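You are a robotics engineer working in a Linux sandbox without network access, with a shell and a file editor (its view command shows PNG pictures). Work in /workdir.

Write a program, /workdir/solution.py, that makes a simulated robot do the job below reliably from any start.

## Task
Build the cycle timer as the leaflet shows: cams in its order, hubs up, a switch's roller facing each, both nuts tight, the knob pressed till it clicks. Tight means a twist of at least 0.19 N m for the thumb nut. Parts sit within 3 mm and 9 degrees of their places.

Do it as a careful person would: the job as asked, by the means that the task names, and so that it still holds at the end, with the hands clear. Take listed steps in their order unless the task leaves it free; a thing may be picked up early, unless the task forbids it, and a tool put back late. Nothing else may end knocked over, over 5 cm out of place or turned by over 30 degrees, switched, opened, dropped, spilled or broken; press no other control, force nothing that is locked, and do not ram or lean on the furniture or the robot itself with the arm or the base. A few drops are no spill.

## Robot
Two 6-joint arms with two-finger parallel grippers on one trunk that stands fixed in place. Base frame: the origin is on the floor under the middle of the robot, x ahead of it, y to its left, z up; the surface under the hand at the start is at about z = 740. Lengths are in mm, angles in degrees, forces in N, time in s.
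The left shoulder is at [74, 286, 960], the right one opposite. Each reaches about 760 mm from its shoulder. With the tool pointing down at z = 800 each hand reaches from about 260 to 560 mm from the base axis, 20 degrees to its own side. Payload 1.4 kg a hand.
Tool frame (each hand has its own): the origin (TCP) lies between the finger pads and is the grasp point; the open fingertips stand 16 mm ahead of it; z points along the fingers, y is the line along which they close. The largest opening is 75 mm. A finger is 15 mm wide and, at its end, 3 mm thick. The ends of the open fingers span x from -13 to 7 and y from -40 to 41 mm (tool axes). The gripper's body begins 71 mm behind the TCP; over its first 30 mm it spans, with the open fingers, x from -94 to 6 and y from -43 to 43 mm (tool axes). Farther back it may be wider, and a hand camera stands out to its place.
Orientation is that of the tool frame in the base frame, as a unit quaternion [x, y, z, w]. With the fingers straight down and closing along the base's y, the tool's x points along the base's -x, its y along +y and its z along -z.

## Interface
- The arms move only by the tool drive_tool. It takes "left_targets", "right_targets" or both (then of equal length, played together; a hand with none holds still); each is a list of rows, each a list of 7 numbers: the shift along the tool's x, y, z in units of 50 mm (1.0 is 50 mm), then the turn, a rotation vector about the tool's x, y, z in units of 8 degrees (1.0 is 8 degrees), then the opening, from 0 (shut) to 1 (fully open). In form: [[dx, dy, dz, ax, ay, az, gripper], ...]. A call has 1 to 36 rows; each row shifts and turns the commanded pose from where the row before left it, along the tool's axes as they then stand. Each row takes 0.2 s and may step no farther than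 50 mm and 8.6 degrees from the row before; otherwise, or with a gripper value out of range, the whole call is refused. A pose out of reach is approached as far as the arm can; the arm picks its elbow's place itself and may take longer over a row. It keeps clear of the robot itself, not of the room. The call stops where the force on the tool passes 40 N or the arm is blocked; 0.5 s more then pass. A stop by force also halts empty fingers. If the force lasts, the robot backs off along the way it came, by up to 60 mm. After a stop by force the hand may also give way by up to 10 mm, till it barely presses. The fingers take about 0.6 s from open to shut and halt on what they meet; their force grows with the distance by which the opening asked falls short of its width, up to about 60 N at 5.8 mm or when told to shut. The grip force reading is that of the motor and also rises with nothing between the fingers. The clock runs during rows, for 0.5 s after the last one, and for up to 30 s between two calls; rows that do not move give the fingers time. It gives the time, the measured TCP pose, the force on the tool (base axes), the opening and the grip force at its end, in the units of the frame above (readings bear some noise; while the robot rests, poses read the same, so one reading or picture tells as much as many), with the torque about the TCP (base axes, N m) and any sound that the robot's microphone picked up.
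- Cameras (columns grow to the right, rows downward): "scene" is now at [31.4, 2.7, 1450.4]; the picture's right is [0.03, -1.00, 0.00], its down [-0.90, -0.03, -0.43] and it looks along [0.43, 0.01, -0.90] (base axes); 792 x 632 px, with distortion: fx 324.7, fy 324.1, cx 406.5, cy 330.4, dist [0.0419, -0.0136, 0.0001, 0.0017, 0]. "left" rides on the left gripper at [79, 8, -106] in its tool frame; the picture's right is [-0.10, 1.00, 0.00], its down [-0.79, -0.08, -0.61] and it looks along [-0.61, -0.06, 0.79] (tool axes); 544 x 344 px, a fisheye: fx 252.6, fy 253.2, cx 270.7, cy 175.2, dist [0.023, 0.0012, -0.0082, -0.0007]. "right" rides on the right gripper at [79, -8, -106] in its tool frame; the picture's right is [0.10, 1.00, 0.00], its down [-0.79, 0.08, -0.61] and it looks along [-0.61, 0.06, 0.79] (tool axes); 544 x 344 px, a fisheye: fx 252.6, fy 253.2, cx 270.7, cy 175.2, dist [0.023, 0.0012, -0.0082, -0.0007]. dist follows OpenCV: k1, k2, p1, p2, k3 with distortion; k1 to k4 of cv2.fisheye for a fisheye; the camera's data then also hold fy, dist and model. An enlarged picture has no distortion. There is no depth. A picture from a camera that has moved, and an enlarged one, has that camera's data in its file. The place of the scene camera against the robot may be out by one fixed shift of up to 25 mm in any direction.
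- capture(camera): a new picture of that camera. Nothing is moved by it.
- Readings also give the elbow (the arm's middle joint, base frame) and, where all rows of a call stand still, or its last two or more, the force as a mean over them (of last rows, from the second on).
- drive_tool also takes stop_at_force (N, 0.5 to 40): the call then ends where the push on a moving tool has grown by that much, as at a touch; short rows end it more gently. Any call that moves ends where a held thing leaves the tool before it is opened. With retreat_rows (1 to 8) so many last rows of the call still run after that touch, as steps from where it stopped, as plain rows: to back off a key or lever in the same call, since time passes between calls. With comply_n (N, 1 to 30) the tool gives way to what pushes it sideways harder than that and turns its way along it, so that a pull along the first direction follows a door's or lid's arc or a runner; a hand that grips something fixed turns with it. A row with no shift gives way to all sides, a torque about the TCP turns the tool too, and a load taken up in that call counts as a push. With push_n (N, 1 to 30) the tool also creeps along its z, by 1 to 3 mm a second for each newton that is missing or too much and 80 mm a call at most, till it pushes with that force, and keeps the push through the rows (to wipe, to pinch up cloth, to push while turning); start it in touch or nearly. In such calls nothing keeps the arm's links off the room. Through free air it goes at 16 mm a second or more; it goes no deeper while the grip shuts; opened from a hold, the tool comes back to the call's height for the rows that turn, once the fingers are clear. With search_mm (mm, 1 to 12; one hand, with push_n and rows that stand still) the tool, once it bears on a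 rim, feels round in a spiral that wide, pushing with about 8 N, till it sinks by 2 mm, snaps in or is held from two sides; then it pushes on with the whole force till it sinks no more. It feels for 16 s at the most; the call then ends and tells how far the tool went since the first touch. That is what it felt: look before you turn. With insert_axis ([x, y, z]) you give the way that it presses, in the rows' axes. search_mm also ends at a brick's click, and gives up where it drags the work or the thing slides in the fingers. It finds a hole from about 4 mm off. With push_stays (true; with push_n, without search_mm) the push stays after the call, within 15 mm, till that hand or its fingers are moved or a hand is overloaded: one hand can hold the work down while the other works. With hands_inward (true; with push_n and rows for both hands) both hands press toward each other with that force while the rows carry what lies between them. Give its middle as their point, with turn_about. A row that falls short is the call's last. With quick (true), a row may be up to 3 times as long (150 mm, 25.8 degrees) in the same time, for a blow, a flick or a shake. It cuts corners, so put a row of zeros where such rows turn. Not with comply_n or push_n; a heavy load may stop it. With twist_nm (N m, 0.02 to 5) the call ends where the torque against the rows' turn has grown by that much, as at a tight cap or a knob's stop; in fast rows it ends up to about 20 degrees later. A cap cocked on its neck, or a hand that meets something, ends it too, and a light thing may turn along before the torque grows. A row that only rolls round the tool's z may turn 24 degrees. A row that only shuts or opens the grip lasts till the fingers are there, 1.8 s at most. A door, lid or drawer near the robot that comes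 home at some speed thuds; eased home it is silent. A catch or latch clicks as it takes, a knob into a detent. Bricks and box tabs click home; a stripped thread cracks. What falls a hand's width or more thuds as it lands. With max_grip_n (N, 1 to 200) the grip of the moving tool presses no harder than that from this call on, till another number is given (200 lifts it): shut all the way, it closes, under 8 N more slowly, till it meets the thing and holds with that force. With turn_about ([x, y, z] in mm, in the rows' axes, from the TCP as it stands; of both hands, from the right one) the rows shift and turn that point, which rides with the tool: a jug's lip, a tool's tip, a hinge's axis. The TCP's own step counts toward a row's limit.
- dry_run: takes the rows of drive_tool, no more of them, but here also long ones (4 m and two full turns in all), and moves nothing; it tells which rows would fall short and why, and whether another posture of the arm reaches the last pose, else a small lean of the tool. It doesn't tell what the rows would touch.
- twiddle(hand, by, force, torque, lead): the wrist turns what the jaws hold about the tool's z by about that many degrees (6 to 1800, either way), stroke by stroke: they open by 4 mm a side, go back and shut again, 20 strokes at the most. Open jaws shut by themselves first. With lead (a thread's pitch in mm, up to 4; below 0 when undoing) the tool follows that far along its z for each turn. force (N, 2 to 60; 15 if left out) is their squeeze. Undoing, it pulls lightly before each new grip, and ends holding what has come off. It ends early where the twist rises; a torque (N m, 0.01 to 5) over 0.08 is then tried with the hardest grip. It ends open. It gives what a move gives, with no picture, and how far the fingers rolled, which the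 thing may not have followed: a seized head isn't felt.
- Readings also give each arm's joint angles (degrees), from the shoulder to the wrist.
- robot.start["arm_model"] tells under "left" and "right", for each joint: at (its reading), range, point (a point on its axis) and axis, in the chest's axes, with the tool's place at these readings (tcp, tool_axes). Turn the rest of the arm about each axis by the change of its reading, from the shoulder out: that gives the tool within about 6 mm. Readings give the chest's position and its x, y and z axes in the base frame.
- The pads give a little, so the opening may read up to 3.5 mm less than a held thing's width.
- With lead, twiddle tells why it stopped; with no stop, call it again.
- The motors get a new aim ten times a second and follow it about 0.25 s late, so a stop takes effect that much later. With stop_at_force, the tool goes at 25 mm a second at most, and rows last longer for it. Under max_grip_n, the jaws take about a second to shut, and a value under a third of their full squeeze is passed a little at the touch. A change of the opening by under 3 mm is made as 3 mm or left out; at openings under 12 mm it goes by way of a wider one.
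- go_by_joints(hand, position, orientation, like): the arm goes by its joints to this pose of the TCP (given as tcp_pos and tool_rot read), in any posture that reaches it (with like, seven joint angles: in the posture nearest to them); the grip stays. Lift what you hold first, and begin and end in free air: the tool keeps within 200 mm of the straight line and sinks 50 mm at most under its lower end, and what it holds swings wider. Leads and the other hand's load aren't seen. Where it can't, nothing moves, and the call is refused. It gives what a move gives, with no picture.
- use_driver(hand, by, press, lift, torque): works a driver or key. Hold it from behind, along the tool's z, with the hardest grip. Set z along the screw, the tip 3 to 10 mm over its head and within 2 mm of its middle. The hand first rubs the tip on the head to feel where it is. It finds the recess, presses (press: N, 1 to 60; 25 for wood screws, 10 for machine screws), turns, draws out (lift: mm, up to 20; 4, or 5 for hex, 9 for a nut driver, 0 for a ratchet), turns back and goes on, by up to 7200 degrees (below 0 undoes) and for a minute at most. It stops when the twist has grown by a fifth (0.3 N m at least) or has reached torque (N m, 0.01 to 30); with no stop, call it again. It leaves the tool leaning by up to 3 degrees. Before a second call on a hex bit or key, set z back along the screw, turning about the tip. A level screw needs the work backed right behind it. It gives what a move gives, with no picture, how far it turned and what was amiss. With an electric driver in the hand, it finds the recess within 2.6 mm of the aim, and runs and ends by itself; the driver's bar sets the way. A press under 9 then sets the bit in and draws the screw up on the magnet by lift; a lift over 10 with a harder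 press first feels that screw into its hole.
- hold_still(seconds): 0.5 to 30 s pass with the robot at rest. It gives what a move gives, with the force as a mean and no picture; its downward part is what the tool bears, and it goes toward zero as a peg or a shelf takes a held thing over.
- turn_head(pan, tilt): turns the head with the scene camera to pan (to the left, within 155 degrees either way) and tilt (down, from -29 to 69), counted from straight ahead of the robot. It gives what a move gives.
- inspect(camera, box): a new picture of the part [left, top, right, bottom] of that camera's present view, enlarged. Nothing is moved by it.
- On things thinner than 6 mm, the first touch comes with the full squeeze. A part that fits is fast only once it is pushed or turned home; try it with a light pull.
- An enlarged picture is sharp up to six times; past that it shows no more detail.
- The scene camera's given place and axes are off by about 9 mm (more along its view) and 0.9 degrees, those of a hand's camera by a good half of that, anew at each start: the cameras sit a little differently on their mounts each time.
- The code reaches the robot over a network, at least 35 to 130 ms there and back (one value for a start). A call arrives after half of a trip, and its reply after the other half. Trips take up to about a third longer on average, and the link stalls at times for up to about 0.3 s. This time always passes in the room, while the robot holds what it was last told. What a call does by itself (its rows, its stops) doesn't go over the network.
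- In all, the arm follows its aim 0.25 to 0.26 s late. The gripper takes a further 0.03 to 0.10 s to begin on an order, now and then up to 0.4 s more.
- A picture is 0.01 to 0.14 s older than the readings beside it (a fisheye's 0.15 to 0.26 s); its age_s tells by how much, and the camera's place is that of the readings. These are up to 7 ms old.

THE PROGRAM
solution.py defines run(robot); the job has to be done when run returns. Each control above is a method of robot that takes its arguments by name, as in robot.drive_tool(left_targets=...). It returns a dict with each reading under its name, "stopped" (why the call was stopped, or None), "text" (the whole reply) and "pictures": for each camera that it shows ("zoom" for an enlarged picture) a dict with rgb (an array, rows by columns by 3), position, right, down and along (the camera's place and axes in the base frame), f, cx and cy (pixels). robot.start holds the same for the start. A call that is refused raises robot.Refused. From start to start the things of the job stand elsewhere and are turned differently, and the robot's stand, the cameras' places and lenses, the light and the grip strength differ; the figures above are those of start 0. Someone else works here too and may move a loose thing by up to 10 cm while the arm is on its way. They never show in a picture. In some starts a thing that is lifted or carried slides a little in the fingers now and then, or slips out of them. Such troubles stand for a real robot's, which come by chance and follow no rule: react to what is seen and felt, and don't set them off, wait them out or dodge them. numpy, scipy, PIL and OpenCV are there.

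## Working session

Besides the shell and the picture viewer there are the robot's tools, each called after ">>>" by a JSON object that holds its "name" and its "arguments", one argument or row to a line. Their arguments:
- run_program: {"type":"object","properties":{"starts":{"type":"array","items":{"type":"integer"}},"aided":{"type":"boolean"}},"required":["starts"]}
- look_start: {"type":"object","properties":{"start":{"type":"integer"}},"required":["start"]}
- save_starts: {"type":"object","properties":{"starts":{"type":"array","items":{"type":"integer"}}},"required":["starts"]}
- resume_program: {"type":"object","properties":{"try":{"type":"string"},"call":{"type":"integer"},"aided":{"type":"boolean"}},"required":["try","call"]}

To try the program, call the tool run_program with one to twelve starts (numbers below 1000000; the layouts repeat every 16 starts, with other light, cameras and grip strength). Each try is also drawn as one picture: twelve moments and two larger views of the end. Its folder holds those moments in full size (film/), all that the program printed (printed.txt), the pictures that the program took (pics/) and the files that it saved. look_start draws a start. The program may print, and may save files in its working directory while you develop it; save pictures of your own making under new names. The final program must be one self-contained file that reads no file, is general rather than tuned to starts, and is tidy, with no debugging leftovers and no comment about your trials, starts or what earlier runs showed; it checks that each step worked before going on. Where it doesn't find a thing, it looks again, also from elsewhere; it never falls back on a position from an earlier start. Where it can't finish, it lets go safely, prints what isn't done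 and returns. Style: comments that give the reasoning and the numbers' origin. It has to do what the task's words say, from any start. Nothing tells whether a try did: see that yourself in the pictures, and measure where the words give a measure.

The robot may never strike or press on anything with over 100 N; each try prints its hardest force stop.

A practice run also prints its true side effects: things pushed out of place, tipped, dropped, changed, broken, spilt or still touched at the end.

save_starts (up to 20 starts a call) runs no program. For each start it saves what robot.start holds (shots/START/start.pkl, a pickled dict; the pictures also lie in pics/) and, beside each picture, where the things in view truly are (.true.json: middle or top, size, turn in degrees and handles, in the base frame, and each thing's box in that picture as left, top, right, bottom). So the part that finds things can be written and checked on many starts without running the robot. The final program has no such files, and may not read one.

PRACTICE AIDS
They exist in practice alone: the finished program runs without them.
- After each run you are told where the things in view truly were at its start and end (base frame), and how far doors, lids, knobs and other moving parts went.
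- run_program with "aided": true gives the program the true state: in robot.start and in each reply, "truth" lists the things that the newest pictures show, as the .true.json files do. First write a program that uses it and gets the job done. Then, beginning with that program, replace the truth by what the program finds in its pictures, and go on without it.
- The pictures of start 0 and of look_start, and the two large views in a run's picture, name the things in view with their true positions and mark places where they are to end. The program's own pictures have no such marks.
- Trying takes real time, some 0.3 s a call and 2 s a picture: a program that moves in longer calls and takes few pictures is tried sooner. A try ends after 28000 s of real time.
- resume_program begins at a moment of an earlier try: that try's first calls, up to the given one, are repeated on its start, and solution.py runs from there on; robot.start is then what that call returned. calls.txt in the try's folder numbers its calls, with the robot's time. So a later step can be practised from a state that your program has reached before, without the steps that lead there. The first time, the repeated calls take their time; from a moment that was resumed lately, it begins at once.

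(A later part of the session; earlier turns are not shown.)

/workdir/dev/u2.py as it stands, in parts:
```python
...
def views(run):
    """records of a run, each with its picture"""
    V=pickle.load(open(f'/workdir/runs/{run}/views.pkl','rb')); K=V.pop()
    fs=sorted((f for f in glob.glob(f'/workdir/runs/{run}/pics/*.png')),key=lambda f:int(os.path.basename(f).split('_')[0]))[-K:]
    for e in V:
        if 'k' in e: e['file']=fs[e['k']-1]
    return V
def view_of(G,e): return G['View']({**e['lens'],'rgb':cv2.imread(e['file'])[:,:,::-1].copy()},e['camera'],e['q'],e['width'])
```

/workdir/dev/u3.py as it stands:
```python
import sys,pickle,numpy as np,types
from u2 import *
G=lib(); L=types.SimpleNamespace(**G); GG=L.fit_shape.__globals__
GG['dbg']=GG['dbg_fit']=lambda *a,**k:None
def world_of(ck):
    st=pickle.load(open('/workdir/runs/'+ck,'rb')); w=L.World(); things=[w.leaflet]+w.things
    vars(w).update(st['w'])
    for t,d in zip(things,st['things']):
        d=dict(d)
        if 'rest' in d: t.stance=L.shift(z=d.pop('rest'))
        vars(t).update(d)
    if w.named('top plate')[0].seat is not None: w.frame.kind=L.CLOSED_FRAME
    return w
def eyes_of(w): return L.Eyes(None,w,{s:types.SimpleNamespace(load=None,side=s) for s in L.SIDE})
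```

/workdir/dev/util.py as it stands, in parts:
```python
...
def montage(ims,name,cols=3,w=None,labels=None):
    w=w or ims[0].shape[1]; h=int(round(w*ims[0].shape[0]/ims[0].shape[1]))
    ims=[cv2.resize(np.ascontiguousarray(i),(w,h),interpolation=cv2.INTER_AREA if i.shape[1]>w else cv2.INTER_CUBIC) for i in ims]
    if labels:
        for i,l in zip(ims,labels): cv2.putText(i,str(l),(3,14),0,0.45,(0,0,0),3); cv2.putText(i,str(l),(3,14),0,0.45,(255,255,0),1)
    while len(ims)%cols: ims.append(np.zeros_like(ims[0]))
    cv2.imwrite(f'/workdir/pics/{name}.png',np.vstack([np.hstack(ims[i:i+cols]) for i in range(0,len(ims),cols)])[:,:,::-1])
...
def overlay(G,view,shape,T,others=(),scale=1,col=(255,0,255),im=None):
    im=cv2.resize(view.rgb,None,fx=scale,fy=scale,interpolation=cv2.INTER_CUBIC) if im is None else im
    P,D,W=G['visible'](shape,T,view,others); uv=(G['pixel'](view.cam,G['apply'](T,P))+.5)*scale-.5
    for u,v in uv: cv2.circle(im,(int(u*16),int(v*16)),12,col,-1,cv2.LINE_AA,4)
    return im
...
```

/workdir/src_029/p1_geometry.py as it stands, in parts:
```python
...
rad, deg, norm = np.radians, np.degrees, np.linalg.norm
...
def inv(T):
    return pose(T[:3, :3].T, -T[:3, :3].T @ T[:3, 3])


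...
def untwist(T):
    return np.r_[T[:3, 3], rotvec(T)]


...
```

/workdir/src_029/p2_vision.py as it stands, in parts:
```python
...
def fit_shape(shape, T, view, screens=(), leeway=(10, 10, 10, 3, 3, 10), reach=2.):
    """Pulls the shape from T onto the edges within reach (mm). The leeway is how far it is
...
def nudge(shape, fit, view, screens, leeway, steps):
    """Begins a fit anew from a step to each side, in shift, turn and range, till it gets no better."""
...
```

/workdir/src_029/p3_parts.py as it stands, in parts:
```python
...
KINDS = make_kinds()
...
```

```bash
cd /workdir; cat dev/u2.py; cat dev/dbg.py; grep -n "def recognise" -A32 src/p3_parts.py | head -150
```

```text
from util import load,pic,montage,pickle,np,cv2,glob,os
import time,sys
def lib(*names):
    ns={}; fs=sorted(glob.glob('/workdir/src/p*.py'))
    for f in fs:
        if not names or os.path.basename(f)[:2] in names: exec(compile(open(f).read(),f,'exec'),ns)
    np.set_printoptions(precision=2,suppress=True,linewidth=170)
    return {k:v for k,v in ns.items() if not k.startswith('__')}
def overlay(G,view,shape,T,screens=(),im=None,col=(255,0,255),scale=1):
    im=cv2.resize(view.rgb,None,fx=scale,fy=scale,interpolation=cv2.INTER_CUBIC) if im is None else im
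    P=G['visible_edges'](shape,T,view,screens)[0]; uv=(view.pixels(G['apply'](T,P))+.5)*scale-.5
    for u,v in uv: cv2.circle(im,(int(u*16),int(v*16)),10,col,-1,cv2.LINE_AA,4)
    return im
SURVEYS=[('007' if s<24 else '008')+'_start%d'%s for s in range(16,32)]
NAME={'timer frame':'frame','cycle dial':'dial','switch spacer':'spacer','micro switch':'switch'}
def views(run):
    """records of a run, each with its picture"""
    V=pickle.load(open(f'/workdir/runs/{run}/views.pkl','rb')); K=V.pop()
    fs=sorted((f for f in glob.glob(f'/workdir/runs/{run}/pics/*.png')),key=lambda f:int(os.path.basename(f).split('_')[0]))[-K:]
    for e in V:
        if 'k' in e: e['file']=fs[e['k']-1]
    return V
def view_of(G,e): return G['View']({**e['lens'],'rgb':cv2.imread(e['file'])[:,:,::-1].copy()},e['camera'],e['q'],e['width'])
# ---- development helpers
import os, pickle, time, traceback
np.set_printoptions(precision=2, suppress=True, linewidth=200)
DBG = SimpleNamespace(n=0, k=0, time=0., t0=time.time(), log=None, views=[], joints=[], resume=None, stop=None, looks=True)
def dbg(*a):
    if DBG.log is None: DBG.log = open('dbg.txt', 'w'); os.makedirs('ov', exist_ok=True)
    line = '%4d %6.1f ' % (DBG.n, DBG.time) + ' '.join('%.2f' % x if isinstance(x, float) else str(x) for x in a)
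    DBG.log.write(line + '\n'); DBG.log.flush()
def dbg_call(control, arguments, reply):
    DBG.k += bool(reply.get('pictures')); DBG.n += 1; DBG.time = reply.get('time', DBG.time)
    if reply.get('stopped'): dbg('STOPPED', control, reply['stopped'], '|', reply['text'][:300].replace('\n', ' '))
    for l in reply.get('text', '').split('\n'):
        if any(w in l for w in ('sound', 'short', 'heard', 'click', 'thud', 'crack')): dbg('TEXT', control, l[:300])
def dbg_fit(name, view, shape, fit, screens=(), *more):
    dbg('fit', name, 'score %.2f n %d' % (fit.score, fit.count), *more)
    im = view.rgb.copy()
    P = visible_edges(shape, fit.T, view, screens)[0]
    if len(P):
        for u, v in view.pixels(apply(fit.T, P)): cv2.circle(im, (int(u * 16), int(v * 16)), 10, (255, 0, 255), -1, cv2.LINE_AA, 4)
    cv2.imwrite('ov/%04d_%s.jpg' % (DBG.n, name.replace(' ', '_')), im[:, :, ::-1])
    DBG.views.append(dict(n=DBG.n, k=DBG.k, name=name, T=fit.T, score=fit.score, camera=view.camera, q=view.q, width=view.width, lens={k: v for k, v in view.lens.items() if k != 'rgb'}))
def dbg_joints(arm):
    DBG.joints.append(np.r_[DBG.n, SIDE[arm.side], arm.q, arm.aim - arm.q, arm.read('force'), arm.read('ft_torque')])
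def dbg_look(b, arm):
    if DBG.looks:
        view = arm.look(apply(arm.tool, level(arc(55, count=8), 10)))
        cv2.imwrite('ov/%04d_look.jpg' % DBG.n, view.rgb[:, :, ::-1])
def dbg_checkpoint(b, label=''):
    w = b.world; things = [w.leaflet] + w.things
    dbg('==== STEP', 17 - len(b.steps), b.steps[0][0], label, 'real %.0f cpu %.0f' % (time.time() - DBG.t0, time.process_time()))
    st = dict(n=DBG.n, w={k: v for k, v in vars(w).items() if k not in ('things', 'leaflet', 'frame', 'platform')},
              things=[{k: v for k, v in vars(t).items() if k != 'kind'} for t in things],
              arms={s: {k: (things.index(v) if k == 'load' and v else v) for k, v in vars(a).items() if k not in ('link', 'world')} for s, a in b.arms.items()},
              cams=[n for n, _ in b.steps if n.endswith(' cam')], left=len(b.steps), readings={k: v for k, v in b.link.readings.items() if k not in ('pictures', 'truth')})
    pickle.dump(st, open('ck%02d%s.pkl' % (17 - len(b.steps), label), 'wb'))
    if DBG.stop is not None and 17 - len(b.steps) >= DBG.stop and not label: raise Trouble('dev stop')
def dbg_start(robot):
    if not DBG.resume: return robot.start
    st = pickle.load(open(DBG.resume, 'rb'))
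    return {**st['readings'], 'pictures': {s: st['arms'][s]['lens'] for s in SIDE}}
def dbg_restore(b):
    if not DBG.resume: return None
    st = pickle.load(open(DBG.resume, 'rb')); w = b.world; things = [w.leaflet] + w.things; DBG.n = st['n']
    vars(w).update(st['w'])
    for t, d in zip(things, st['things']): vars(t).update(d)
    for s, d in st['arms'].items():
        vars(b.arms[s]).update(d)
        if d['load']: b.arms[s].load = things[d['load']]
    if w.named('top plate')[0].seat is not None: w.frame.kind = CLOSED_FRAME
    b.steps = seats_in_order(['blue cam'] * (5 - len(st['cams'])) + st['cams'])[-st['left']:]
    return True
def dbg_end(b):
    dbg('END', 'steps left', len(b.steps or []), 'real %.0f cpu %.0f' % (time.time() - DBG.t0, time.process_time()), '')
    w = b.world; dbg('state', w.x[:11], w.x[11:22], w.x[22:29])
    np.save('joints.npy', np.array(DBG.joints))
    pickle.dump(DBG.views + [DBG.k], open('views.pkl', 'wb'))
    print('steps left', len(b.steps or []), 'sim %.0f real %.0f cpu %.0f' % (DBG.time, time.time() - DBG.t0, time.process_time()))
295:def recognise_disc(kind, T, view, radius, turn, screens, leeway):
296-    """The rim gives a disc's place and the hole its turn. From afar the ratchet's rim is a
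297-    plain circle; close up its teeth, which repeat every 10 degrees, fix it better."""
298-    plain = kind.rough[0]
299-    rims = [fit_shape(plain, place, view, screens, leeway, 3.)
300-            for _, place in best_places(plain, T, view, radius, [0.], round_search_scale(kind), 2)]
301-    rims += [fit_shape(kind.shape, place, view, screens, leeway, 1.5)
302-             for _, place in best_places(kind.shape, T, view, radius, np.arange(-4, 5, 2.), 1.5, 1)]
303-    rim = max(rims, key=lambda fit: fit.score)
304-    keys = [fit_shape(kind.key, start, view, screens, (.4, .4, .2, .2, .2, 8), .7) for _, start
305-            in best_places(kind.key, rim.T, view, 1., np.arange(-turn, turn + 1, 4.), 4.)]
306-    place = max(keys, key=lambda fit: fit.score).T
307-    place[:3, 3] = rim.T[:3, 3]
308-    fit = max((fit_shape(kind.shape, place @ pose(rz(lag)), view, screens, leeway, .8)
309-               for lag in (0, -3.3, 3.3)), key=lambda fit: fit.score)
310-    fit.score = max(fit.score, rim.score)
311-    return fit
312-
313-
314-def right_way_round(kind, fit, view, screens, leeway, doubt=0.):
315-    """The plate and two of the cams look the same after half a turn, but for the shaft's hole.
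316-    The other way round has to be better by doubt."""
317-    def merit(fit):
318-        return fit.score + fit_shape(kind.key, fit.T, view, screens, [.3] * 6, .5).score
319-    turned = fit_shape(kind.shape, fit.T @ pose(rz(180)), view, screens, leeway, 1.5)
320-    return turned if merit(turned) > merit(fit) + doubt else fit
321-
322-
323:def recognise(kind, T, view, radius, turn=180., screens=(), leeway=(5, 5, 8, 2, 2, 6)):
324-    """The best fit of the kind within radius and turn of T."""
325-    if kind.disc:
326-        return recognise_disc(kind, T, view, radius, turn, screens, leeway)
327-    places = best_places(kind.shape, T, view, radius, turns(kind, kind.repeats, turn), 1.5 * kind.scale)
328-    fit = max((fit_shape(kind.shape, start, view, screens, leeway, 2.5 / kind.scale)
329-               for match, start in places if match >= min(.6 * places[0][0], places[0][0])),
330-              key=lambda fit: fit.score)
331-    return right_way_round(kind, fit, view, screens, leeway) if kind.key and turn > 90 else fit
332-
333-
334:def recognise_blindly(kind, T, view, screens):
335-    """For a camera whose pose is still off by centimetres and degrees."""
336-    leeway = (5, 5, 60, 7, 7, 6)
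337-    fit = max((recognise(kind, pose(T[:3, :3], farther * T[:3, 3]), view, 80., 14., screens, leeway)
338-               for farther in np.arange(.82, 1.2, .045)), key=lambda fit: fit.score)
339-    return nudge(kind.shape, fit, view, screens, leeway, [2.5] * 6)
340-
341-
342-def face_belies(kind, T, view):
343-    """Whether the dial or the knob shows another side than it would at T. Their outlines
344-    hardly tell; but only the dial's top bears words, whose strokes darken a quarter of a
345-    ring, and only the knob's underside has a dark bore in its middle."""
346-    def grey(T, radii, count):
347-        rings = np.vstack([level(arc(radius, count=count), kind.upright.height) for radius in radii])
348-        return sample(view.rgb, view.pixels(apply(T, rings))[None]).mean(2) + 3
349-    top = T @ kind.lie
350-    shows_top = inv(top)[2, 3] - kind.upright.height > .15 * norm(T[:3, 3])
351-    if kind.name == 'dial':
352-        ring = grey(T, [18.5], 400)
353-        paper = cv2.morphologyEx(ring, cv2.MORPH_CLOSE, np.ones((1, 11)))
354-        return shows_top != (np.mean(ring < .75 * paper) > .1)
355-    middle, ring = (np.percentile(grey(top, radii, 32), 10) for radii in ([1, 2.5, 4], [8.5]))
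356-    return kind.name == 'knob' and shows_top and middle < .8 * ring
357-
358-
359-def evidence(kind, fit, view):
360-    """What speaks for one way that a part may lie. Unlike the score it grows with the edges
361-    explained; some three in ten are found by chance."""
362-    return (fit.score - .3 - .3 * face_belies(kind, fit.T, view)) * fit.count
363-
364-
365:def recognise_fallen(kind, T, view, radius, screens):
366-    """A part that has fallen may rest on or against something, higher and less level than T."""
367-    leeway = (5, 5, 8, 1.5, 1.5, 6)
368-    fit = recognise(kind, T, view, radius, 180., screens, leeway)
369-    if .2 < fit.score < .7:
370-        propped = nudge(kind.shape, fit, view, screens, (5, 5, 15, 6, 6, 6), (2, 2, 2, 5, 5, 3))
371-        if propped.score > fit.score + .08 and tilt_of(inv(T) @ propped.T) < 25:
372-            fit = propped
373-    if kind.repeats and not kind.upright.repeats:       # a round part on its side: which end is which?
374-        turned = fit_shape(kind.shape, fit.T @ pose(rz(180)), view, screens, leeway, 2.5)
375-        fit = max(fit, turned, key=lambda fit: evidence(kind, fit, view))
376-    return fit
377-
378-
379-def spot_parts(view, patch, half, sought, screens=(), ignore=lambda kind, T: False):
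380-    """All that looks like what is sought on a square of the table about patch (a pose in the
381-    camera's axes), as (merit, kind, fit). Sought are (kind, height, whether it has fallen)."""
382-    found, peaks = [], {}
383-    for kind, rest, fallen in sought:
384-        shape, repeats = kind.rough
385-        if (shape, rest) not in peaks:
386-            peaks[shape, rest] = best_places(shape, patch @ shift(z=rest), view, half,
387-                                             turns(kind, repeats, pixels=4.5), round_search_scale(kind),
388-                                             (16 if kind.radius < 50 else 3) * (1 + fallen), 25.)
389-        likely = [T for match, T in peaks[shape, rest]
390-                  if match > .15 and not ignore(kind, T) and colour_misfit(kind, T, view) < 1.5]
391-        for T in likely[:3 if fallen else kind.count + 2]:
392-            if fallen:
393-                fit = recognise_fallen(kind, T, view, 5 / kind.scale, screens)
394-            else:
395-                fit = recognise(kind, T, view, 5 / kind.scale, 180., screens, (5, 5, 8, 1, 1, 6))
396-            misfit = colour_misfit(kind, fit.T, view)
397-            whole = len(kind.shape.seen_from(inv(fit.T)[:3, 3])[0])
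```

```bash
cd /workdir; grep -h "measure " runs/029_start*/dbg.txt | head -3; for r in runs/029_start*; do grep "measure " $r/dbg.txt | awk -v r=$r '{for(i=1;i<=NF;i++) if($i=="score" && $(i+1)<0.55) print r, $0}' | cut -c1-150; done | head -50; df -h /workdir | tail -1
```

```text
  17   38.9 fit measure frame score 0.74 n 889
  20   44.8 fit measure frame score 0.80 n 830 misfit 0.00 spread [2.41 2.44 2.1  0.49 0.53 0.43]
  23   52.4 fit measure green cam score 0.92 n 299 misfit 1.08 spread [3.17 3.69 1.7  0.38 0.47 1.77]
runs/029_start64  642  948.4 fit measure frame score 0.54 n 597 misfit 0.00 spread [1.26 1.24 0.94 0.25 0.26 0.25]
runs/029_start65  149  211.6 fit measure switch score 0.54 n 268 misfit 0.29 spread [2.36 2.25 1.08 0.27 0.26 1.47]
runs/029_start65  482  707.3 fit measure thumb nut score 0.54 n 209 misfit 0.38 spread [ 2.5   2.16  0.92  0.26  0.26 17.34]
runs/029_start65  811 1309.0 fit measure knob score 0.19 n 274 misfit 0.96 spread [ 2.79  2.51  0.87  0.25  0.26 16.68]
runs/029_start65  811 1309.0 fit measure knob score 0.19 n 274 misfit 0.96 spread [ 2.79  2.51  0.87  0.25  0.26 16.68]
runs/029_start66  181  262.9 fit measure green cam score 0.53 n 303 misfit 0.96 spread [2.64 2.32 1.1  0.28 0.26 1.97]
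runs/029_start67  625  969.6 fit measure thumb nut score 0.04 n 211 misfit 2.08 spread [ 2.18  2.07  0.91  0.25  0.25 18.58]
runs/029_start67  625  969.6 fit measure thumb nut score 0.06 n 162 misfit 2.04 spread [ 2.18  2.07  0.91  0.25  0.25 18.58]
runs/029_start68  180  282.9 fit measure green cam score 0.49 n 326 misfit 0.74 spread [2.76 2.7  1.02 0.26 0.26 2.42]
runs/029_start68  243  370.1 fit measure yellow cam score 0.53 n 321 misfit 0.79 spread [2.54 2.99 1.04 0.26 0.26 2.68]
runs/029_start68  287  440.9 fit measure frame score 0.38 n 661
runs/029_start68  427  669.7 fit measure white cam score 0.49 n 341 misfit 0.49 spread [2.12 2.66 1.03 0.26 0.25 2.09]
runs/029_start69  342  452.7 fit measure frame score 0.45 n 692
runs/029_start69  942 1448.6 fit measure knob score 0.34 n 278 misfit 0.47 spread [ 2.8   2.69  0.91  0.25  0.26 17.81]
runs/029_start69  942 1448.6 fit measure knob score 0.34 n 278 misfit 0.47 spread [ 2.8   2.69  0.91  0.25  0.26 17.81]
runs/029_start75   98  161.3 fit measure spacer score 0.12 n 196 misfit 2.03 spread [2.99 2.67 2.5  0.45 0.38 2.07]
runs/029_start75   98  161.3 fit measure spacer score 0.22 n 156 misfit 2.09 spread [2.99 2.67 2.5  0.45 0.38 2.07]
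runs/029_start75  104  168.9 fit measure spacer score 0.34 n 195 misfit 0.23 spread [2.97 3.18 2.77 0.42 0.42 2.62]
runs/029_start75  104  168.9 fit measure spacer score 0.34 n 195 misfit 0.23 spread [2.97 3.18 2.77 0.42 0.42 2.62]
runs/029_start75  110  174.7 fit measure spacer score 0.41 n 175 misfit 0.28 spread [2.27 2.83 2.59 0.41 0.41 2.07]
runs/029_start76  384  605.9 fit measure red cam score 0.52 n 339 misfit 0.72 spread [2.17 2.61 1.02 0.26 0.26 2.46]
runs/029_start77   41   68.5 fit measure spacer score 0.51 n 176 misfit 0.47 spread [1.62 2.26 1.57 0.44 0.37 0.79]
runs/029_start77  347  504.8 fit measure switch score 0.05 n 266 misfit 2.41 spread [1.69 1.55 1.13 0.38 0.38 0.59]
runs/029_start77  347  504.8 fit measure switch score 0.13 n 313 misfit 2.79 spread [1.69 1.55 1.13 0.38 0.38 0.59]
runs/029_start78   47   81.6 fit measure switch score 0.35 n 312 misfit 0.21 spread [3.58 3.59 1.31 0.36 0.42 1.34]
runs/029_start78  115  174.5 fit measure switch score 0.02 n 284 misfit 1.78 spread [2.28 2.71 1.75 0.3  0.32 1.23]
runs/029_start78  115  174.5 fit measure switch score 0.08 n 252 misfit 1.66 spread [2.28 2.71 1.75 0.3  0.32 1.23]
/dev/vda        252G  8.8G   73G  11% /
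```

```bash
cd /workdir/dev; cat > t70.py <<'E'
from u3 import *
ims=[]
for run,n,name in [(65,811,'knob'),(69,942,'knob'),(75,104,'spacer'),(75,110,'spacer'),(77,41,'spacer'),(78,47,'switch'),(65,149,'switch'),(65,482,'thumb nut'),(66,181,'green cam'),(68,180,'green cam'),(68,427,'white cam'),(76,384,'red cam')]:
    V=views('029_start%d'%run)
    e=[e for e in V if e['n']==n and e['name']=='measure '+name][0]
    v=view_of(G,e); kind=L.KINDS[name] if isinstance(L.KINDS,dict) else [k for k in L.KINDS if k.name==name][0]
    f0=L.fit_shape(kind.shape,e['T'],v,(),(5,5,3,1,1,6),1.)
    t=time.time()
    f1=L.nudge(kind.shape,f0,v,(),(5,5,40,2,2,6),(1.5,1.5,1.5,2,2,4))
    d=L.untwist(L.inv(e['T'])@f1.T)
    print(run,n,name,'%.2f %.2f -> %.2f'%(e['score'],f0.score,f1.score),d,'range %.0f'%L.norm(e['T'][:3,3]),'%.1fs'%(time.time()-t))
    ims+= [overlay(G,v,kind.shape,f1.T)]
montage([cv2.resize(i,(400,400)) for i in ims],4)
E
python3 t70.py
```

```text
65 811 knob 0.19 0.22 -> 0.38 [ 1.07  2.89 22.87 -1.86  0.05  1.09] range 187 0.4s
69 942 knob 0.34 0.35 -> 0.73 [ 1.1   1.29  4.26  0.69 -0.85  1.18] range 178 0.3s
75 104 spacer 0.34 0.36 -> 0.67 [ 0.92 16.73 10.35 -1.8  -0.28 -0.91] range 164 0.3s
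75 110 spacer 0.41 0.41 -> 0.66 [ 1.46  8.59  5.47 -1.99 -0.53  0.59] range 154 0.4s
77 41 spacer 0.51 0.52 -> 0.61 [-1.2   0.27  4.21 -0.12 -0.06 -0.08] range 177 0.2s
78 47 switch 0.35 0.35 -> 0.77 [ 0.06 -2.24 -1.34 -1.97  0.38 -0.12] range 229 0.4s
65 149 switch 0.54 0.55 -> 0.61 [ 1.18  0.03  1.88 -0.97  0.3   0.52] range 173 0.3s
65 482 thumb nut 0.54 0.55 -> 0.55 [-0.03 -0.01 -0.13  0.09 -0.05 -0.03] range 183 0.1s
66 181 green cam 0.53 0.52 -> 0.57 [ 0.15 -0.08 -0.35 -0.51 -1.02 -0.03] range 156 0.3s
68 180 green cam 0.49 0.50 -> 0.61 [ 0.11  0.05  0.19  0.4  -1.14  0.01] range 163 0.3s
68 427 white cam 0.49 0.49 -> 0.56 [ 0.2   0.01  0.27 -0.61  1.91  0.03] range 163 0.3s
76 384 red cam 0.52 0.52 -> 0.64 [-0.07 -0.12  0.18 -1.12  1.2   0.23] range 165 0.3s
```

View /workdir/pics/a.png

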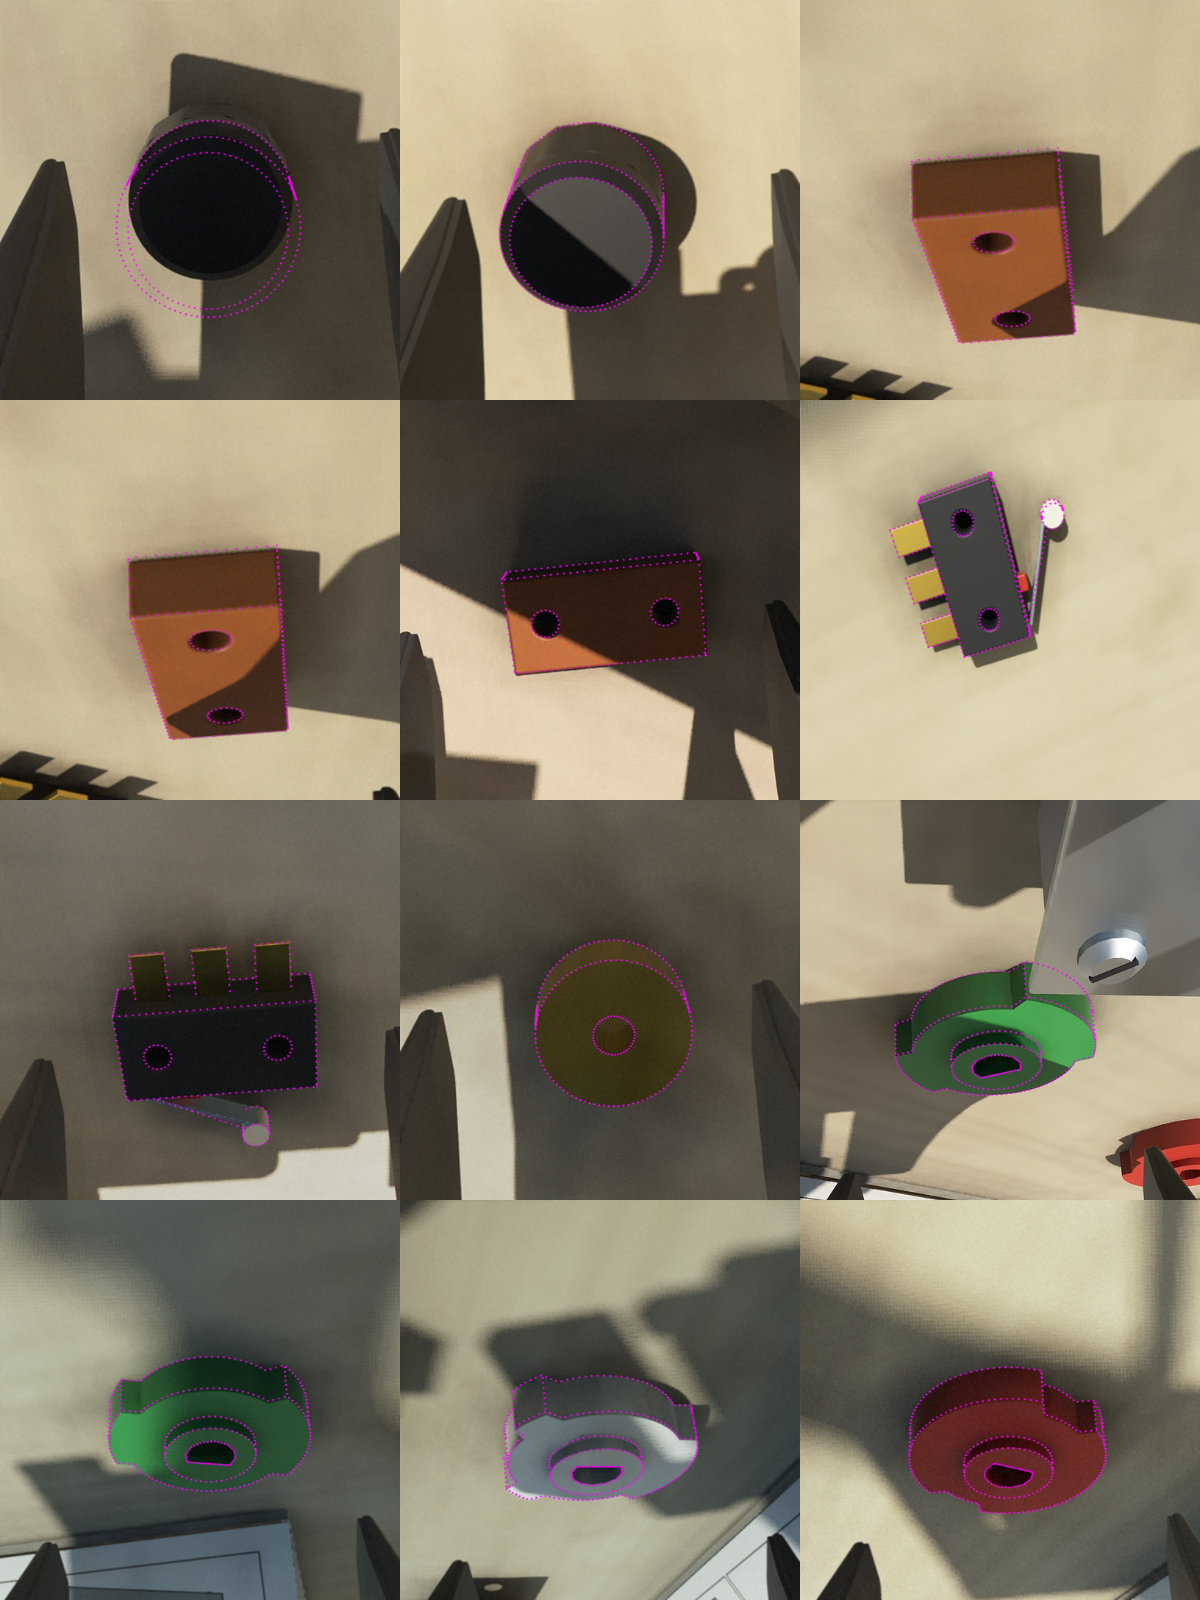

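```bash
cd /workdir; awk '$1>=790 && $1<=850' runs/029_start65/dbg.txt | cut -c1-220; echo; awk '$1<=125' runs/029_start75/dbg.txt | cut -c1-220
```

```text
 790 1287.1 settle [-0.04 -0.05  0.15 -0.08  0.04 -0.03] droop [-0.02  0.32  0.17 -0.02  0.05  0.03] at [-11.  48.  60.  73.   1. -32.]
 791 1287.1 fit load dial score 0.81 n 226 [ 0.04  0.01  0.02 -0.06 -0.06 -0.21]
 792 1287.1 fit measure frame score 0.79 n 313 misfit 0.00 spread [1.25 1.27 0.85 0.25 0.25 0.25]
 792 1287.1 learn frame left score 0.79 surprise 2.3 [ 0.73 -0.28 -2.2   0.01  0.04  0.28]
 792 1287.1 miss 1.03 [ 0.43  0.94 19.56 -0.1   0.06 -0.38] height 5.7
 793 1290.1 settle [ 0.1   0.19 -0.31  0.02 -0.05 -0.1 ] droop [-0.03  0.31  0.23 -0.05  0.07  0.02] at [-11.  48.  60.  73.   1. -32.]
 794 1290.1 fit load dial score 0.78 n 226 [-0.01 -0.01  0.01  0.04  0.02 -0.04]
 795 1290.1 fit measure frame score 0.79 n 319 misfit 0.00 spread [1.26 1.27 0.85 0.25 0.25 0.25]
 795 1290.1 learn frame left score 0.79 surprise 2.0 [ 0.87 -0.75 -0.17  0.38  0.4   0.16]
 795 1290.1 miss 2.70 [-2.55  0.88 19.58 -0.19  0.07  0.28] height 4.3
 796 1293.1 settle [ 0.06  0.2   0.03 -0.06 -0.12 -0.08] droop [ 0.    0.37  0.12 -0.04  0.05 -0.02] at [-11.  47.  61.  72.   0. -32.]
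 797 1293.1 fit load dial score 0.81 n 226 [-0.01 -0.01 -0.02 -0.02  0.04 -0.03]
 798 1293.1 fit measure frame score 0.78 n 316 misfit 0.00 spread [1.26 1.28 0.85 0.25 0.25 0.25]
 798 1293.1 learn frame left score 0.78 surprise 2.4 [ 0.52 -0.51 -2.25  0.07  0.07  0.3 ]
 798 1293.1 miss 1.37 [ 1.14 -0.76 19.56  0.35  0.07 -0.02] height 7.2
 799 1296.1 settle [ 0.01 -0.09  0.25 -0.06 -0.09  0.03] droop [ 0.03  0.44  0.13 -0.06  0.   -0.05] at [-11.  48.  60.  73.   0. -32.]
 800 1296.1 fit load dial score 0.80 n 226 [ 0.01  0.    0.01  0.   -0.   -0.05]
 801 1296.1 fit measure frame score 0.79 n 324 misfit 0.00 spread [1.26 1.27 0.85 0.25 0.25 0.25]
 801 1296.1 learn frame left score 0.79 surprise 1.8 [ 1.27 -0.07 -0.18  0.39  0.39  0.1 ]
 801 1296.1 miss 1.04 [-1.03  0.14 19.58 -0.18 -0.11  0.12] height 4.1
 802 1298.1 stroke 2.04 [-0.02  1.72 -0.25  0.02  0.03  0.07] aim 0.81 [-3.7, 1.5, 0.1]
 803 1298.1 fit load dial score 0.78 n 225 [ 0.    0.01  0.02  0.02 -0.    0.28]
 804 1298.1 fit measure frame score 0.81 n 315 misfit 0.00 spread [1.22 1.24 0.85 0.25 0.25 0.25]
 804 1298.1 learn frame left score 0.81 surprise 2.6 [ 1.26 -0.85 -2.3   0.01  0.01  0.35]
 804 1298.1 CONTACT dial [ 0.18  0.3  16.12  0.03 -0.41  0.06] depth 5.0 cam [72.46 17.24] (0, 0)
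 805 1300.3 slid [-0.42  0.86  2.42  0.18  0.18  0.04] short 1.00 [0.8, 0.4, 4.8]
 808 1303.0 fit measure frame score 0.77 n 393 misfit 0.00 spread [1.32 1.34 0.85 0.25 0.25 0.25]
 808 1303.0 learn frame left score 0.77 surprise 2.1 [ 1.31 -1.21 -1.46 -0.06  0.18  0.24]
 808 1303.0 fit seat dial score 0.91 n 234 [ 0.16  0.2   2.61 -0.12 -0.47 -0.09] [0.91 0.91 0.91 0.91 0.91 0.23 0.26 0.26 0.26 0.25]
 808 1303.0 ==== STEP 16 knob  real 5483 cpu 102
 808 1303.0 plan knob left cost 17.1 255 (-20, 0) [610.29 408.41] None
 809 1304.6 route (0, 1, 2, 2) 0.00
 811 1309.0 fit measure knob score 0.19 n 274 misfit 0.96 spread [ 2.79  2.51  0.87  0.25  0.26 16.68]
 811 1309.0 fit measure knob score 0.19 n 274 misfit 0.96 spread [ 2.79  2.51  0.87  0.25  0.26 16.68]
 812 1310.0 route (0, 0, 5, 5) 0.00
 814 1314.0 fit spot knob score 0.84 n 282 0.72 [610.1  409.52 739.1 ] 0.03 lie 0
 814 1314.0 learn knob left score 0.84 surprise 0.1 [ 0.   -0.    0.68  0.13  0.01 -0.  ]
 814 1314.0 plan knob left cost 25.9 15 (20, 0) [610.61 409.65] [460. 315.]
 815 1315.7 route (0, 0, 5, 5) 0.00
 817 1317.3 fit measure knob score 0.61 n 265 misfit 0.96 spread [ 2.33  2.01  0.98  0.25  0.26 17.99]
 817 1317.3 learn knob left score 0.61 surprise 0.8 [-0.07 -0.87  0.92  0.24 -0.13  0.63]
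 819 1321.4 settle [-0.07 -0.18 -0.12  0.03 -0.07  0.02] droop [ 0.03  0.41  0.21 -0.08 -0.03 -0.04] at [11. 69. 46. 45.  2. -7.]
 820 1322.9 stroke 1.34 [ 0.05  0.69  0.41 -0.3   0.01  0.05] aim 1.20 [-4.7, -1.3, 1.1]
 820 1322.9 pick off [-0.01 -0.31  0.06  0.07 -0.1   0.08]
 821 1324.3 grip 25.00 25.32 45.60
 823 1325.8 fit load knob score 0.71 n 158 [-0.86 -0.13 -0.52  0.32 -0.01  0.15]
 823 1325.8 put down knob [460.   315.   738.42] tilt 0 [  1.  37. 110.  17.  12. -35.]
 824 1326.7 route (0, 3, 5, 5) 0.00
 828 1335.0 plan knob left cost 10.2 0 (-10, 0) [459.13 314.71] None
 829 1336.6 route (0, 1, 10, 10) 0.00
 831 1338.6 fit measure knob score 0.73 n 277 misfit 0.58 spread [3.4  3.54 0.86 0.25 0.26 3.02]
 831 1338.6 learn knob left score 0.73 surprise 1.0 [-0.32  2.62  0.97  0.29  0.19  0.02]
 833 1342.7 settle [ 0.   -0.25  0.28 -0.04  0.02  0.07] droop [ 0.01  0.35  0.17 -0.07 -0.05 -0.03] at [  5.  59.  68.  62.  -2. -18.]
 834 1344.2 stroke 1.90 [ 0.    1.35 -0.53  0.23 -0.   -0.01] aim 1.20 [0.2, 0.7, 2.9]
 834 1344.2 pick off [-0.15  0.13  0.24 -0.05  0.1   0.05]
 835 1345.8 grip 24.60 25.33 45.00
 837 1347.3 fit load knob score 0.70 n 186 [-0.67  0.15  0.03  0.47  0.46 -0.11]
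 837 1347.3 turn cost 7.91 short 1.00
 838 1348.2 route (0, 0, 9, 6) 0.00
 840 1352.9 fit load knob score 0.75 n 185 [-0.01 -0.05 -0.08 -0.06  0.06 -0.04]
 841 1352.9 fit measure frame score 0.79 n 314 misfit 0.00 spread [1.36 1.37 0.87 0.25 0.25 0.25]
 841 1352.9 learn frame left score 0.79 surprise 4.4 [-3.46 -3.02  1.05  0.19 -0.    0.23]
 843 1357.0 settle [ 0.12  0.19 -0.17 -0.08 -0.15  0.13] droop [ 0.01  0.26  0.27 -0.09 -0.04 -0.01] at [-23.  36.  82.  61.  10.  91.]
 844 1357.0 fit load knob score 0.77 n 185 [-0.03 -0.02  0.   -0.06  0.08 -0.19]
 845 1357.0 fit measure frame score 0.77 n 288 misfit 0.00 spread [1.32 1.33 0.88 0.25 0.25 0.25]
 845 1357.0 learn frame left score 0.77 surprise 3.0 [-2.7  -0.98  1.01  0.25 -0.05 -0.12]
 845 1357.0 miss 2.68 [-2.62  0.55 11.57  0.1   0.02  0.15] height 5.8
 846 1360.0 settle [ 0.04  0.2  -0.29  0.01 -0.05 -0.11] droop [ 0.05  0.33  0.21 -0.11 -0.1   0.04] at [-23.  36.  82.  61.  10.  91.]
 847 1360.0 fit load knob score 0.76 n 185 [ 0.02 -0.01 -0.02 -0.01 -0.01 -0.17]
 848 1360.0 fit measure frame score 0.78 n 288 misfit 0.00 spread [1.32 1.33 0.88 0.25 0.25 0.25]
 848 1360.0 learn frame left score 0.78 surprise 3.0 [-2.62 -1.05  1.12  0.23 -0.08 -0.08]
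 848 1360.0 miss 1.19 [-0.13  1.18 11.57  0.17 -0.05 -0.06] height 6.2
 849 1363.0 settle [ 0.01 -0.03 -0.04  0.2  -0.04 -0.04] droop [ 0.06  0.4   0.11 -0.11 -0.11 -0.  ] at [-23.  36.  82.  61.  10.  91.]
 850 1363.0 fit load knob score 0.77 n 185 [-0.05 -0.01  0.06 -0.04  0.04 -0.07]

   3    8.4 learn platform scene score 0.87 surprise 1.3 [-14.76   7.03  10.43  -0.44  -0.13   0.62]
   5    8.4 fit leaflet score 0.78 n 571
   5    8.4 learn leaflet scene score 0.78 surprise 2.5 [ 0.01 -7.52 -4.36  0.85 -0.22  0.38]
  13    8.4 fit find frame score 0.76 n 835
  13    8.4 learn frame scene score 0.76 surprise 4.4 [ 0.01 -0.02 11.46 -0.37 -0.12 -0.  ]
  13    8.4 fit spot thumb nut score 0.85 n 214 0.79 [361.99  -4.98 732.81] -0.00 lie 0
  13    8.4 learn thumb nut scene score 0.85 surprise 0.3 [-0.   -0.   -5.74  0.35 -0.21  0.  ]
  13    8.4 fit spot blue cam score 0.82 n 331 0.79 [308.51 409.2  735.3 ] -172.74 lie 0
  13    8.4 learn blue cam scene score 0.82 surprise 0.3 [ 0.    0.   -3.24 -0.49  0.34  0.  ]
  13    8.4 fit spot red cam score 0.85 n 342 0.78 [499.52 346.79 735.88] 157.60 lie 0
  13    8.4 learn red cam scene score 0.85 surprise 0.4 [ 0.    0.   -2.65 -0.69  0.26  0.  ]
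  13    8.4 fit spot white cam score 0.81 n 345 0.78 [212.41 587.53 735.63] -114.68 lie 0
  13    8.4 learn white cam scene score 0.81 surprise 0.3 [ 0.   -0.   -2.88 -0.1   0.63  0.  ]
  13    8.4 fit spot spacer score 0.79 n 195 0.76 [551.06  80.34 733.31] 45.86 lie 0
  13    8.4 learn spacer scene score 0.79 surprise 0.3 [-0.   -0.   -5.18 -0.18 -0.5  -0.  ]
  13    8.4 fit spot thumb nut score 0.78 n 214 0.74 [340.1  150.39 733.15] 0.04 lie 0
  13    8.4 learn thumb nut scene score 0.78 surprise 0.2 [-0.   -0.   -5.33  0.37 -0.16  0.  ]
  13    8.4 fit spot switch score 0.74 n 291 0.71 [581.98 -99.07 733.26] 33.83 lie 0
  13    8.4 learn switch scene score 0.74 surprise 0.6 [-0.   -0.   -5.21 -0.05 -0.5  -0.  ]
  13    8.4 fit spot yellow cam score 0.76 n 323 0.71 [282.74 207.82 734.63] -0.56 lie 0
  13    8.4 learn yellow cam scene score 0.76 surprise 0.3 [-0.   -0.   -3.79  0.38 -0.31  0.  ]
  13    8.4 fit spot green cam score 0.79 n 330 0.71 [223.56 390.55 735.37] -101.47 lie 0
  13    8.4 learn green cam scene score 0.79 surprise 0.3 [ 0.   -0.   -3.04  0.21  0.52 -0.  ]
  13    8.4 fit spot switch score 0.69 n 292 0.68 [406.31 407.69 733.9 ] 176.54 lie 0
  13    8.4 learn switch scene score 0.69 surprise 0.3 [ 0.   -0.   -4.5  -0.39  0.24  0.  ]
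  13    8.4 fit spot switch score 0.68 n 292 0.66 [646.97  11.48 732.62] 94.49 lie 0
  13    8.4 learn switch scene score 0.68 surprise 0.4 [-0.   -0.   -5.76 -0.36 -0.17 -0.  ]
  13    8.4 fit spot switch score 0.68 n 315 0.64 [379.82  66.62 732.22] -78.54 lie 0
  13    8.4 learn switch scene score 0.68 surprise 0.4 [ 0.   -0.   -6.15  0.29  0.19 -0.  ]
  13    8.4 fit spot top plate score 0.65 n 392 0.62 [619.59 199.31 747.5 ] -52.36 lie 0
  13    8.4 learn top plate scene score 0.65 surprise 0.6 [ 0.   -0.   -2.84  0.89 -0.11  0.  ]
  13    8.4 fit spot switch score 0.65 n 303 0.56 [243.67 126.45 732.53] 56.33 lie 0
  13    8.4 learn switch scene score 0.65 surprise 0.4 [-0.    0.   -5.78  0.07 -0.29  0.  ]
  13    8.4 survey: missing ['ratchet wheel', 'dial', 'knob']
  14   33.6 route (0, 0, 1, 1) 0.00
  16   37.1 fit fingers score 0.89 n 181 [-0.68 -5.82  0.47  0.06 -0.01 -0.13]
  17   37.1 fit measure frame score 0.66 n 823
  17   37.1 learn frame left score 0.66 surprise 1.1 [ 4.18  9.34  5.77  2.53  0.22 -0.73]
  18   39.6 route (0, 0, 4, 4) 0.00
  20   42.3 fit measure frame score 0.68 n 789 misfit 0.00 spread [2.35 2.49 1.98 0.57 0.6  0.5 ]
  20   42.3 learn frame left score 0.68 surprise 2.6 [ 4.11  1.37 -1.89  1.12 -1.24 -0.33]
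  21   43.4 route (0, 0, 4, 4) 0.00
  23   47.6 fit measure switch score 0.65 n 298 misfit 0.22 spread [3.03 3.41 2.54 0.47 0.45 1.68]
  23   47.6 learn switch left score 0.65 surprise 1.8 [ 3.47 -4.53 -2.17  0.    0.08  0.21]
  24   48.6 route (0, 0, 7, 6) 0.00
  26   51.2 fit measure switch score 0.72 n 295 misfit 0.16 spread [3.5  3.25 1.92 0.41 0.45 1.61]
  26   51.2 learn switch left score 0.72 surprise 3.5 [ 9.54 -6.04 -4.27 -0.36 -0.19  0.61]
  27   52.1 route (0, 0, 6, 6) 0.00
  30   56.1 route (0, 0, 4, 4) 0.00
  32   57.5 fit spot dial score 0.98 n 181 0.92 [158.82 457.47 738.64] -63.37 lie 0
  32   57.5 learn dial left score 0.98 surprise 0.0 [-0.   -0.   -0.04  0.07 -0.17  0.  ]
  33   59.0 route (0, 0, 4, 4) 0.00
  35   60.8 fit spot ratchet wheel score 0.62 n 346 0.56 [189.59 194.98 737.82] -49.79 lie 0
  35   60.8 learn ratchet wheel left score 0.62 surprise 0.2 [ 0.   -0.   -0.86  0.13  0.07 -0.  ]
  36   62.0 route (0, 0, 4, 4) 0.00
  39   65.4 route (0, 0, 4, 4) 0.00
  42   68.0 route (0, 0, 3, 3) 0.00
  45   74.2 route (0, 0, 2, 2) 0.00
  48   76.7 route (0, 0, 4, 4) 0.00
  51   80.0 route (0, 0, 4, 4) 0.00
  54   82.6 route (0, 0, 3, 3) 0.00
  57   85.1 route (0, 0, 2, 2) 0.00
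  60   87.6 route (0, 0, 3, 3) 0.00
  62   93.6 route (0, 0, 1, 1) 0.00
  64  101.0 fit fingers score 0.90 n 186 [ 2.65  3.07 -3.9   0.01  0.03  0.17]
  65  101.0 fit measure frame score 0.71 n 849
  65  101.0 learn frame right score 0.71 surprise 1.1 [18.33  4.91  6.85  0.06 -2.1  -0.23]
  66  103.4 route (0, 0, 5, 5) 0.00
  68  107.3 fit measure frame score 0.72 n 774 misfit 0.00 spread [2.55 2.27 3.46 0.6  0.57 0.52]
  68  107.3 learn frame right score 0.72 surprise 3.9 [-5.33  0.24 -0.96 -2.22 -0.49 -0.36]
  69  108.4 route (0, 0, 5, 5) 0.00
  71  113.8 fit measure switch score 0.77 n 313 misfit 0.34 spread [2.62 2.57 1.51 0.39 0.39 1.55]
  71  113.8 learn switch right score 0.77 surprise 1.2 [-1.48 -0.76 -1.01 -0.46 -0.01  1.13]
  72  114.8 route (0, 0, 3, 3) 0.00
  74  117.9 fit measure switch score 0.79 n 295 misfit 0.21 spread [2.06 2.13 1.32 0.37 0.34 0.84]
  74  117.9 learn switch right score 0.79 surprise 1.8 [-1.21 -0.4  -2.7  -0.35  0.13  0.26]
  75  118.9 route (0, 3, 6, 6) 0.00
  78  122.1 route (0, 0, 4, 4) 0.00
  80  126.5 route (0, 0, 1, 1) 0.00
  83  132.1 route (0, 0, 5, 5) 0.00
  86  134.5 route (0, 0, 6, 6) 0.00
  89  137.0 route (0, 0, 6, 6) 0.00
  91  143.6 route (0, 0, 1, 1) 0.00
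  93  148.2 ==== STEP 0 spacer  real 330 cpu 33
  93  148.2 plan spacer left cost 6.9 180 (-10, 0) [545.58  85.  ] None
  94  149.2 route (0, 0, 6, 6) 0.00
  96  154.5 route (0, 0, 2, 1) 0.00
  98  161.3 fit measure spacer score 0.12 n 196 misfit 2.03 spread [2.99 2.67 2.5  0.45 0.38 2.07]
  98  161.3 fit measure spacer score 0.22 n 156 misfit 2.09 spread [2.99 2.67 2.5  0.45 0.38 2.07]
  99  162.4 route (0, 0, 6, 6) 0.00
 101  165.6 fit spot spacer score 0.63 n 195 0.56 [632.75  85.82 741.18] 48.83 lie 0
 101  165.6 learn spacer left score 0.63 surprise 0.2 [ 0.   -0.    1.84 -0.13 -0.09 -0.  ]
 101  165.6 plan spacer left cost 24.8 270 (38, 0) [634.26  85.79] None
 102  167.0 route (0, 0, 4, 4) 0.00
 104  168.9 fit measure spacer score 0.34 n 195 misfit 0.23 spread [2.97 3.18 2.77 0.42 0.42 2.62]
 104  168.9 fit measure spacer score 0.34 n 195 misfit 0.23 spread [2.97 3.18 2.77 0.42 0.42 2.62]
 105  170.1 route (0, 0, 7, 7) 0.00
 107  171.6 fit spot spacer score 0.75 n 195 0.72 [631.87  85.81 741.43] 49.03 lie 0
 107  171.6 learn spacer left score 0.75 surprise 0.4 [ 0.   -0.    2.09 -0.23 -0.08 -0.  ]
 107  171.6 plan spacer left cost 36.8 270 (38, 0) [633.11  85.55] None
 108  173.1 route (0, 0, 6, 6) 0.00
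 110  174.7 fit measure spacer score 0.41 n 175 misfit 0.28 spread [2.27 2.83 2.59 0.41 0.41 2.07]
 110  174.7 learn spacer left score 0.41 surprise 1.5 [-2.51 -0.54  1.6   0.06 -0.07 -1.22]
 112  178.8 settle [-0.11 -0.29 -0.31  0.2   0.08 -0.04] droop [0.  0.  0.2 0.  0.  0. ] at [-20.  65.  59.  17. -12.  19.]
 113  180.4 stroke 1.20 [ 0.08  0.51  0.11 -0.25 -0.15  0.03] aim 1.70 [-2.5, 1.0, 2.7]
 113  180.4 pick off [-4.96  0.55 -2.39 -0.11 -0.57  0.16]
 114  181.5 grip 16.70 18.00 49.70
 116  182.9 fit load spacer score 0.54 n 135 [-1.74 -1.55  0.18 -3.7  -0.61  0.96]
 116  182.9 turn cost 5.17 short 4.00
 117  184.2 route (0, 0, 8, 7) 0.00
 119  187.4 fit load spacer score 0.60 n 150 [ 1.86 10.7   4.22  2.45 -0.04 -0.72]
 120  187.4 fit measure frame score 0.65 n 836 misfit 0.00 spread [2.07 1.45 1.48 0.36 0.45 0.35]
 120  187.4 learn frame left score 0.65 surprise 2.0 [-0.25 -1.64  0.19  0.15 -0.67  0.42]
 122  192.0 settle [ 0.21  0.26  0.07 -0.   -0.1  -0.06] droop [-0.04 -0.1   0.09  0.07  0.03 -0.02] at [-21.   7. 129.  19.  34. -57.]
 123  192.0 fit load spacer score 0.59 n 150 [ 0.11 -0.18 -0.08  0.05 -0.03  0.33]
 124  192.0 fit measure frame score 0.65 n 842 misfit 0.00 spread [1.52 1.23 1.31 0.33 0.38 0.32]
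 124  192.0 learn frame left score 0.65 surprise 1.3 [ 0.12 -0.64  0.49  0.02 -0.45  0.33]
 124  192.0 miss 1.07 [ 0.68 -0.74 62.77  0.05  0.12  0.51] height 3.6
 125  195.1 settle [-0.1   0.01  0.32 -0.41 -0.01 -0.  ] droop [ 0.04 -0.01  0.12  0.07 -0.01 -0.04] at [-21.   7. 129.  19.  34. -57.]
```

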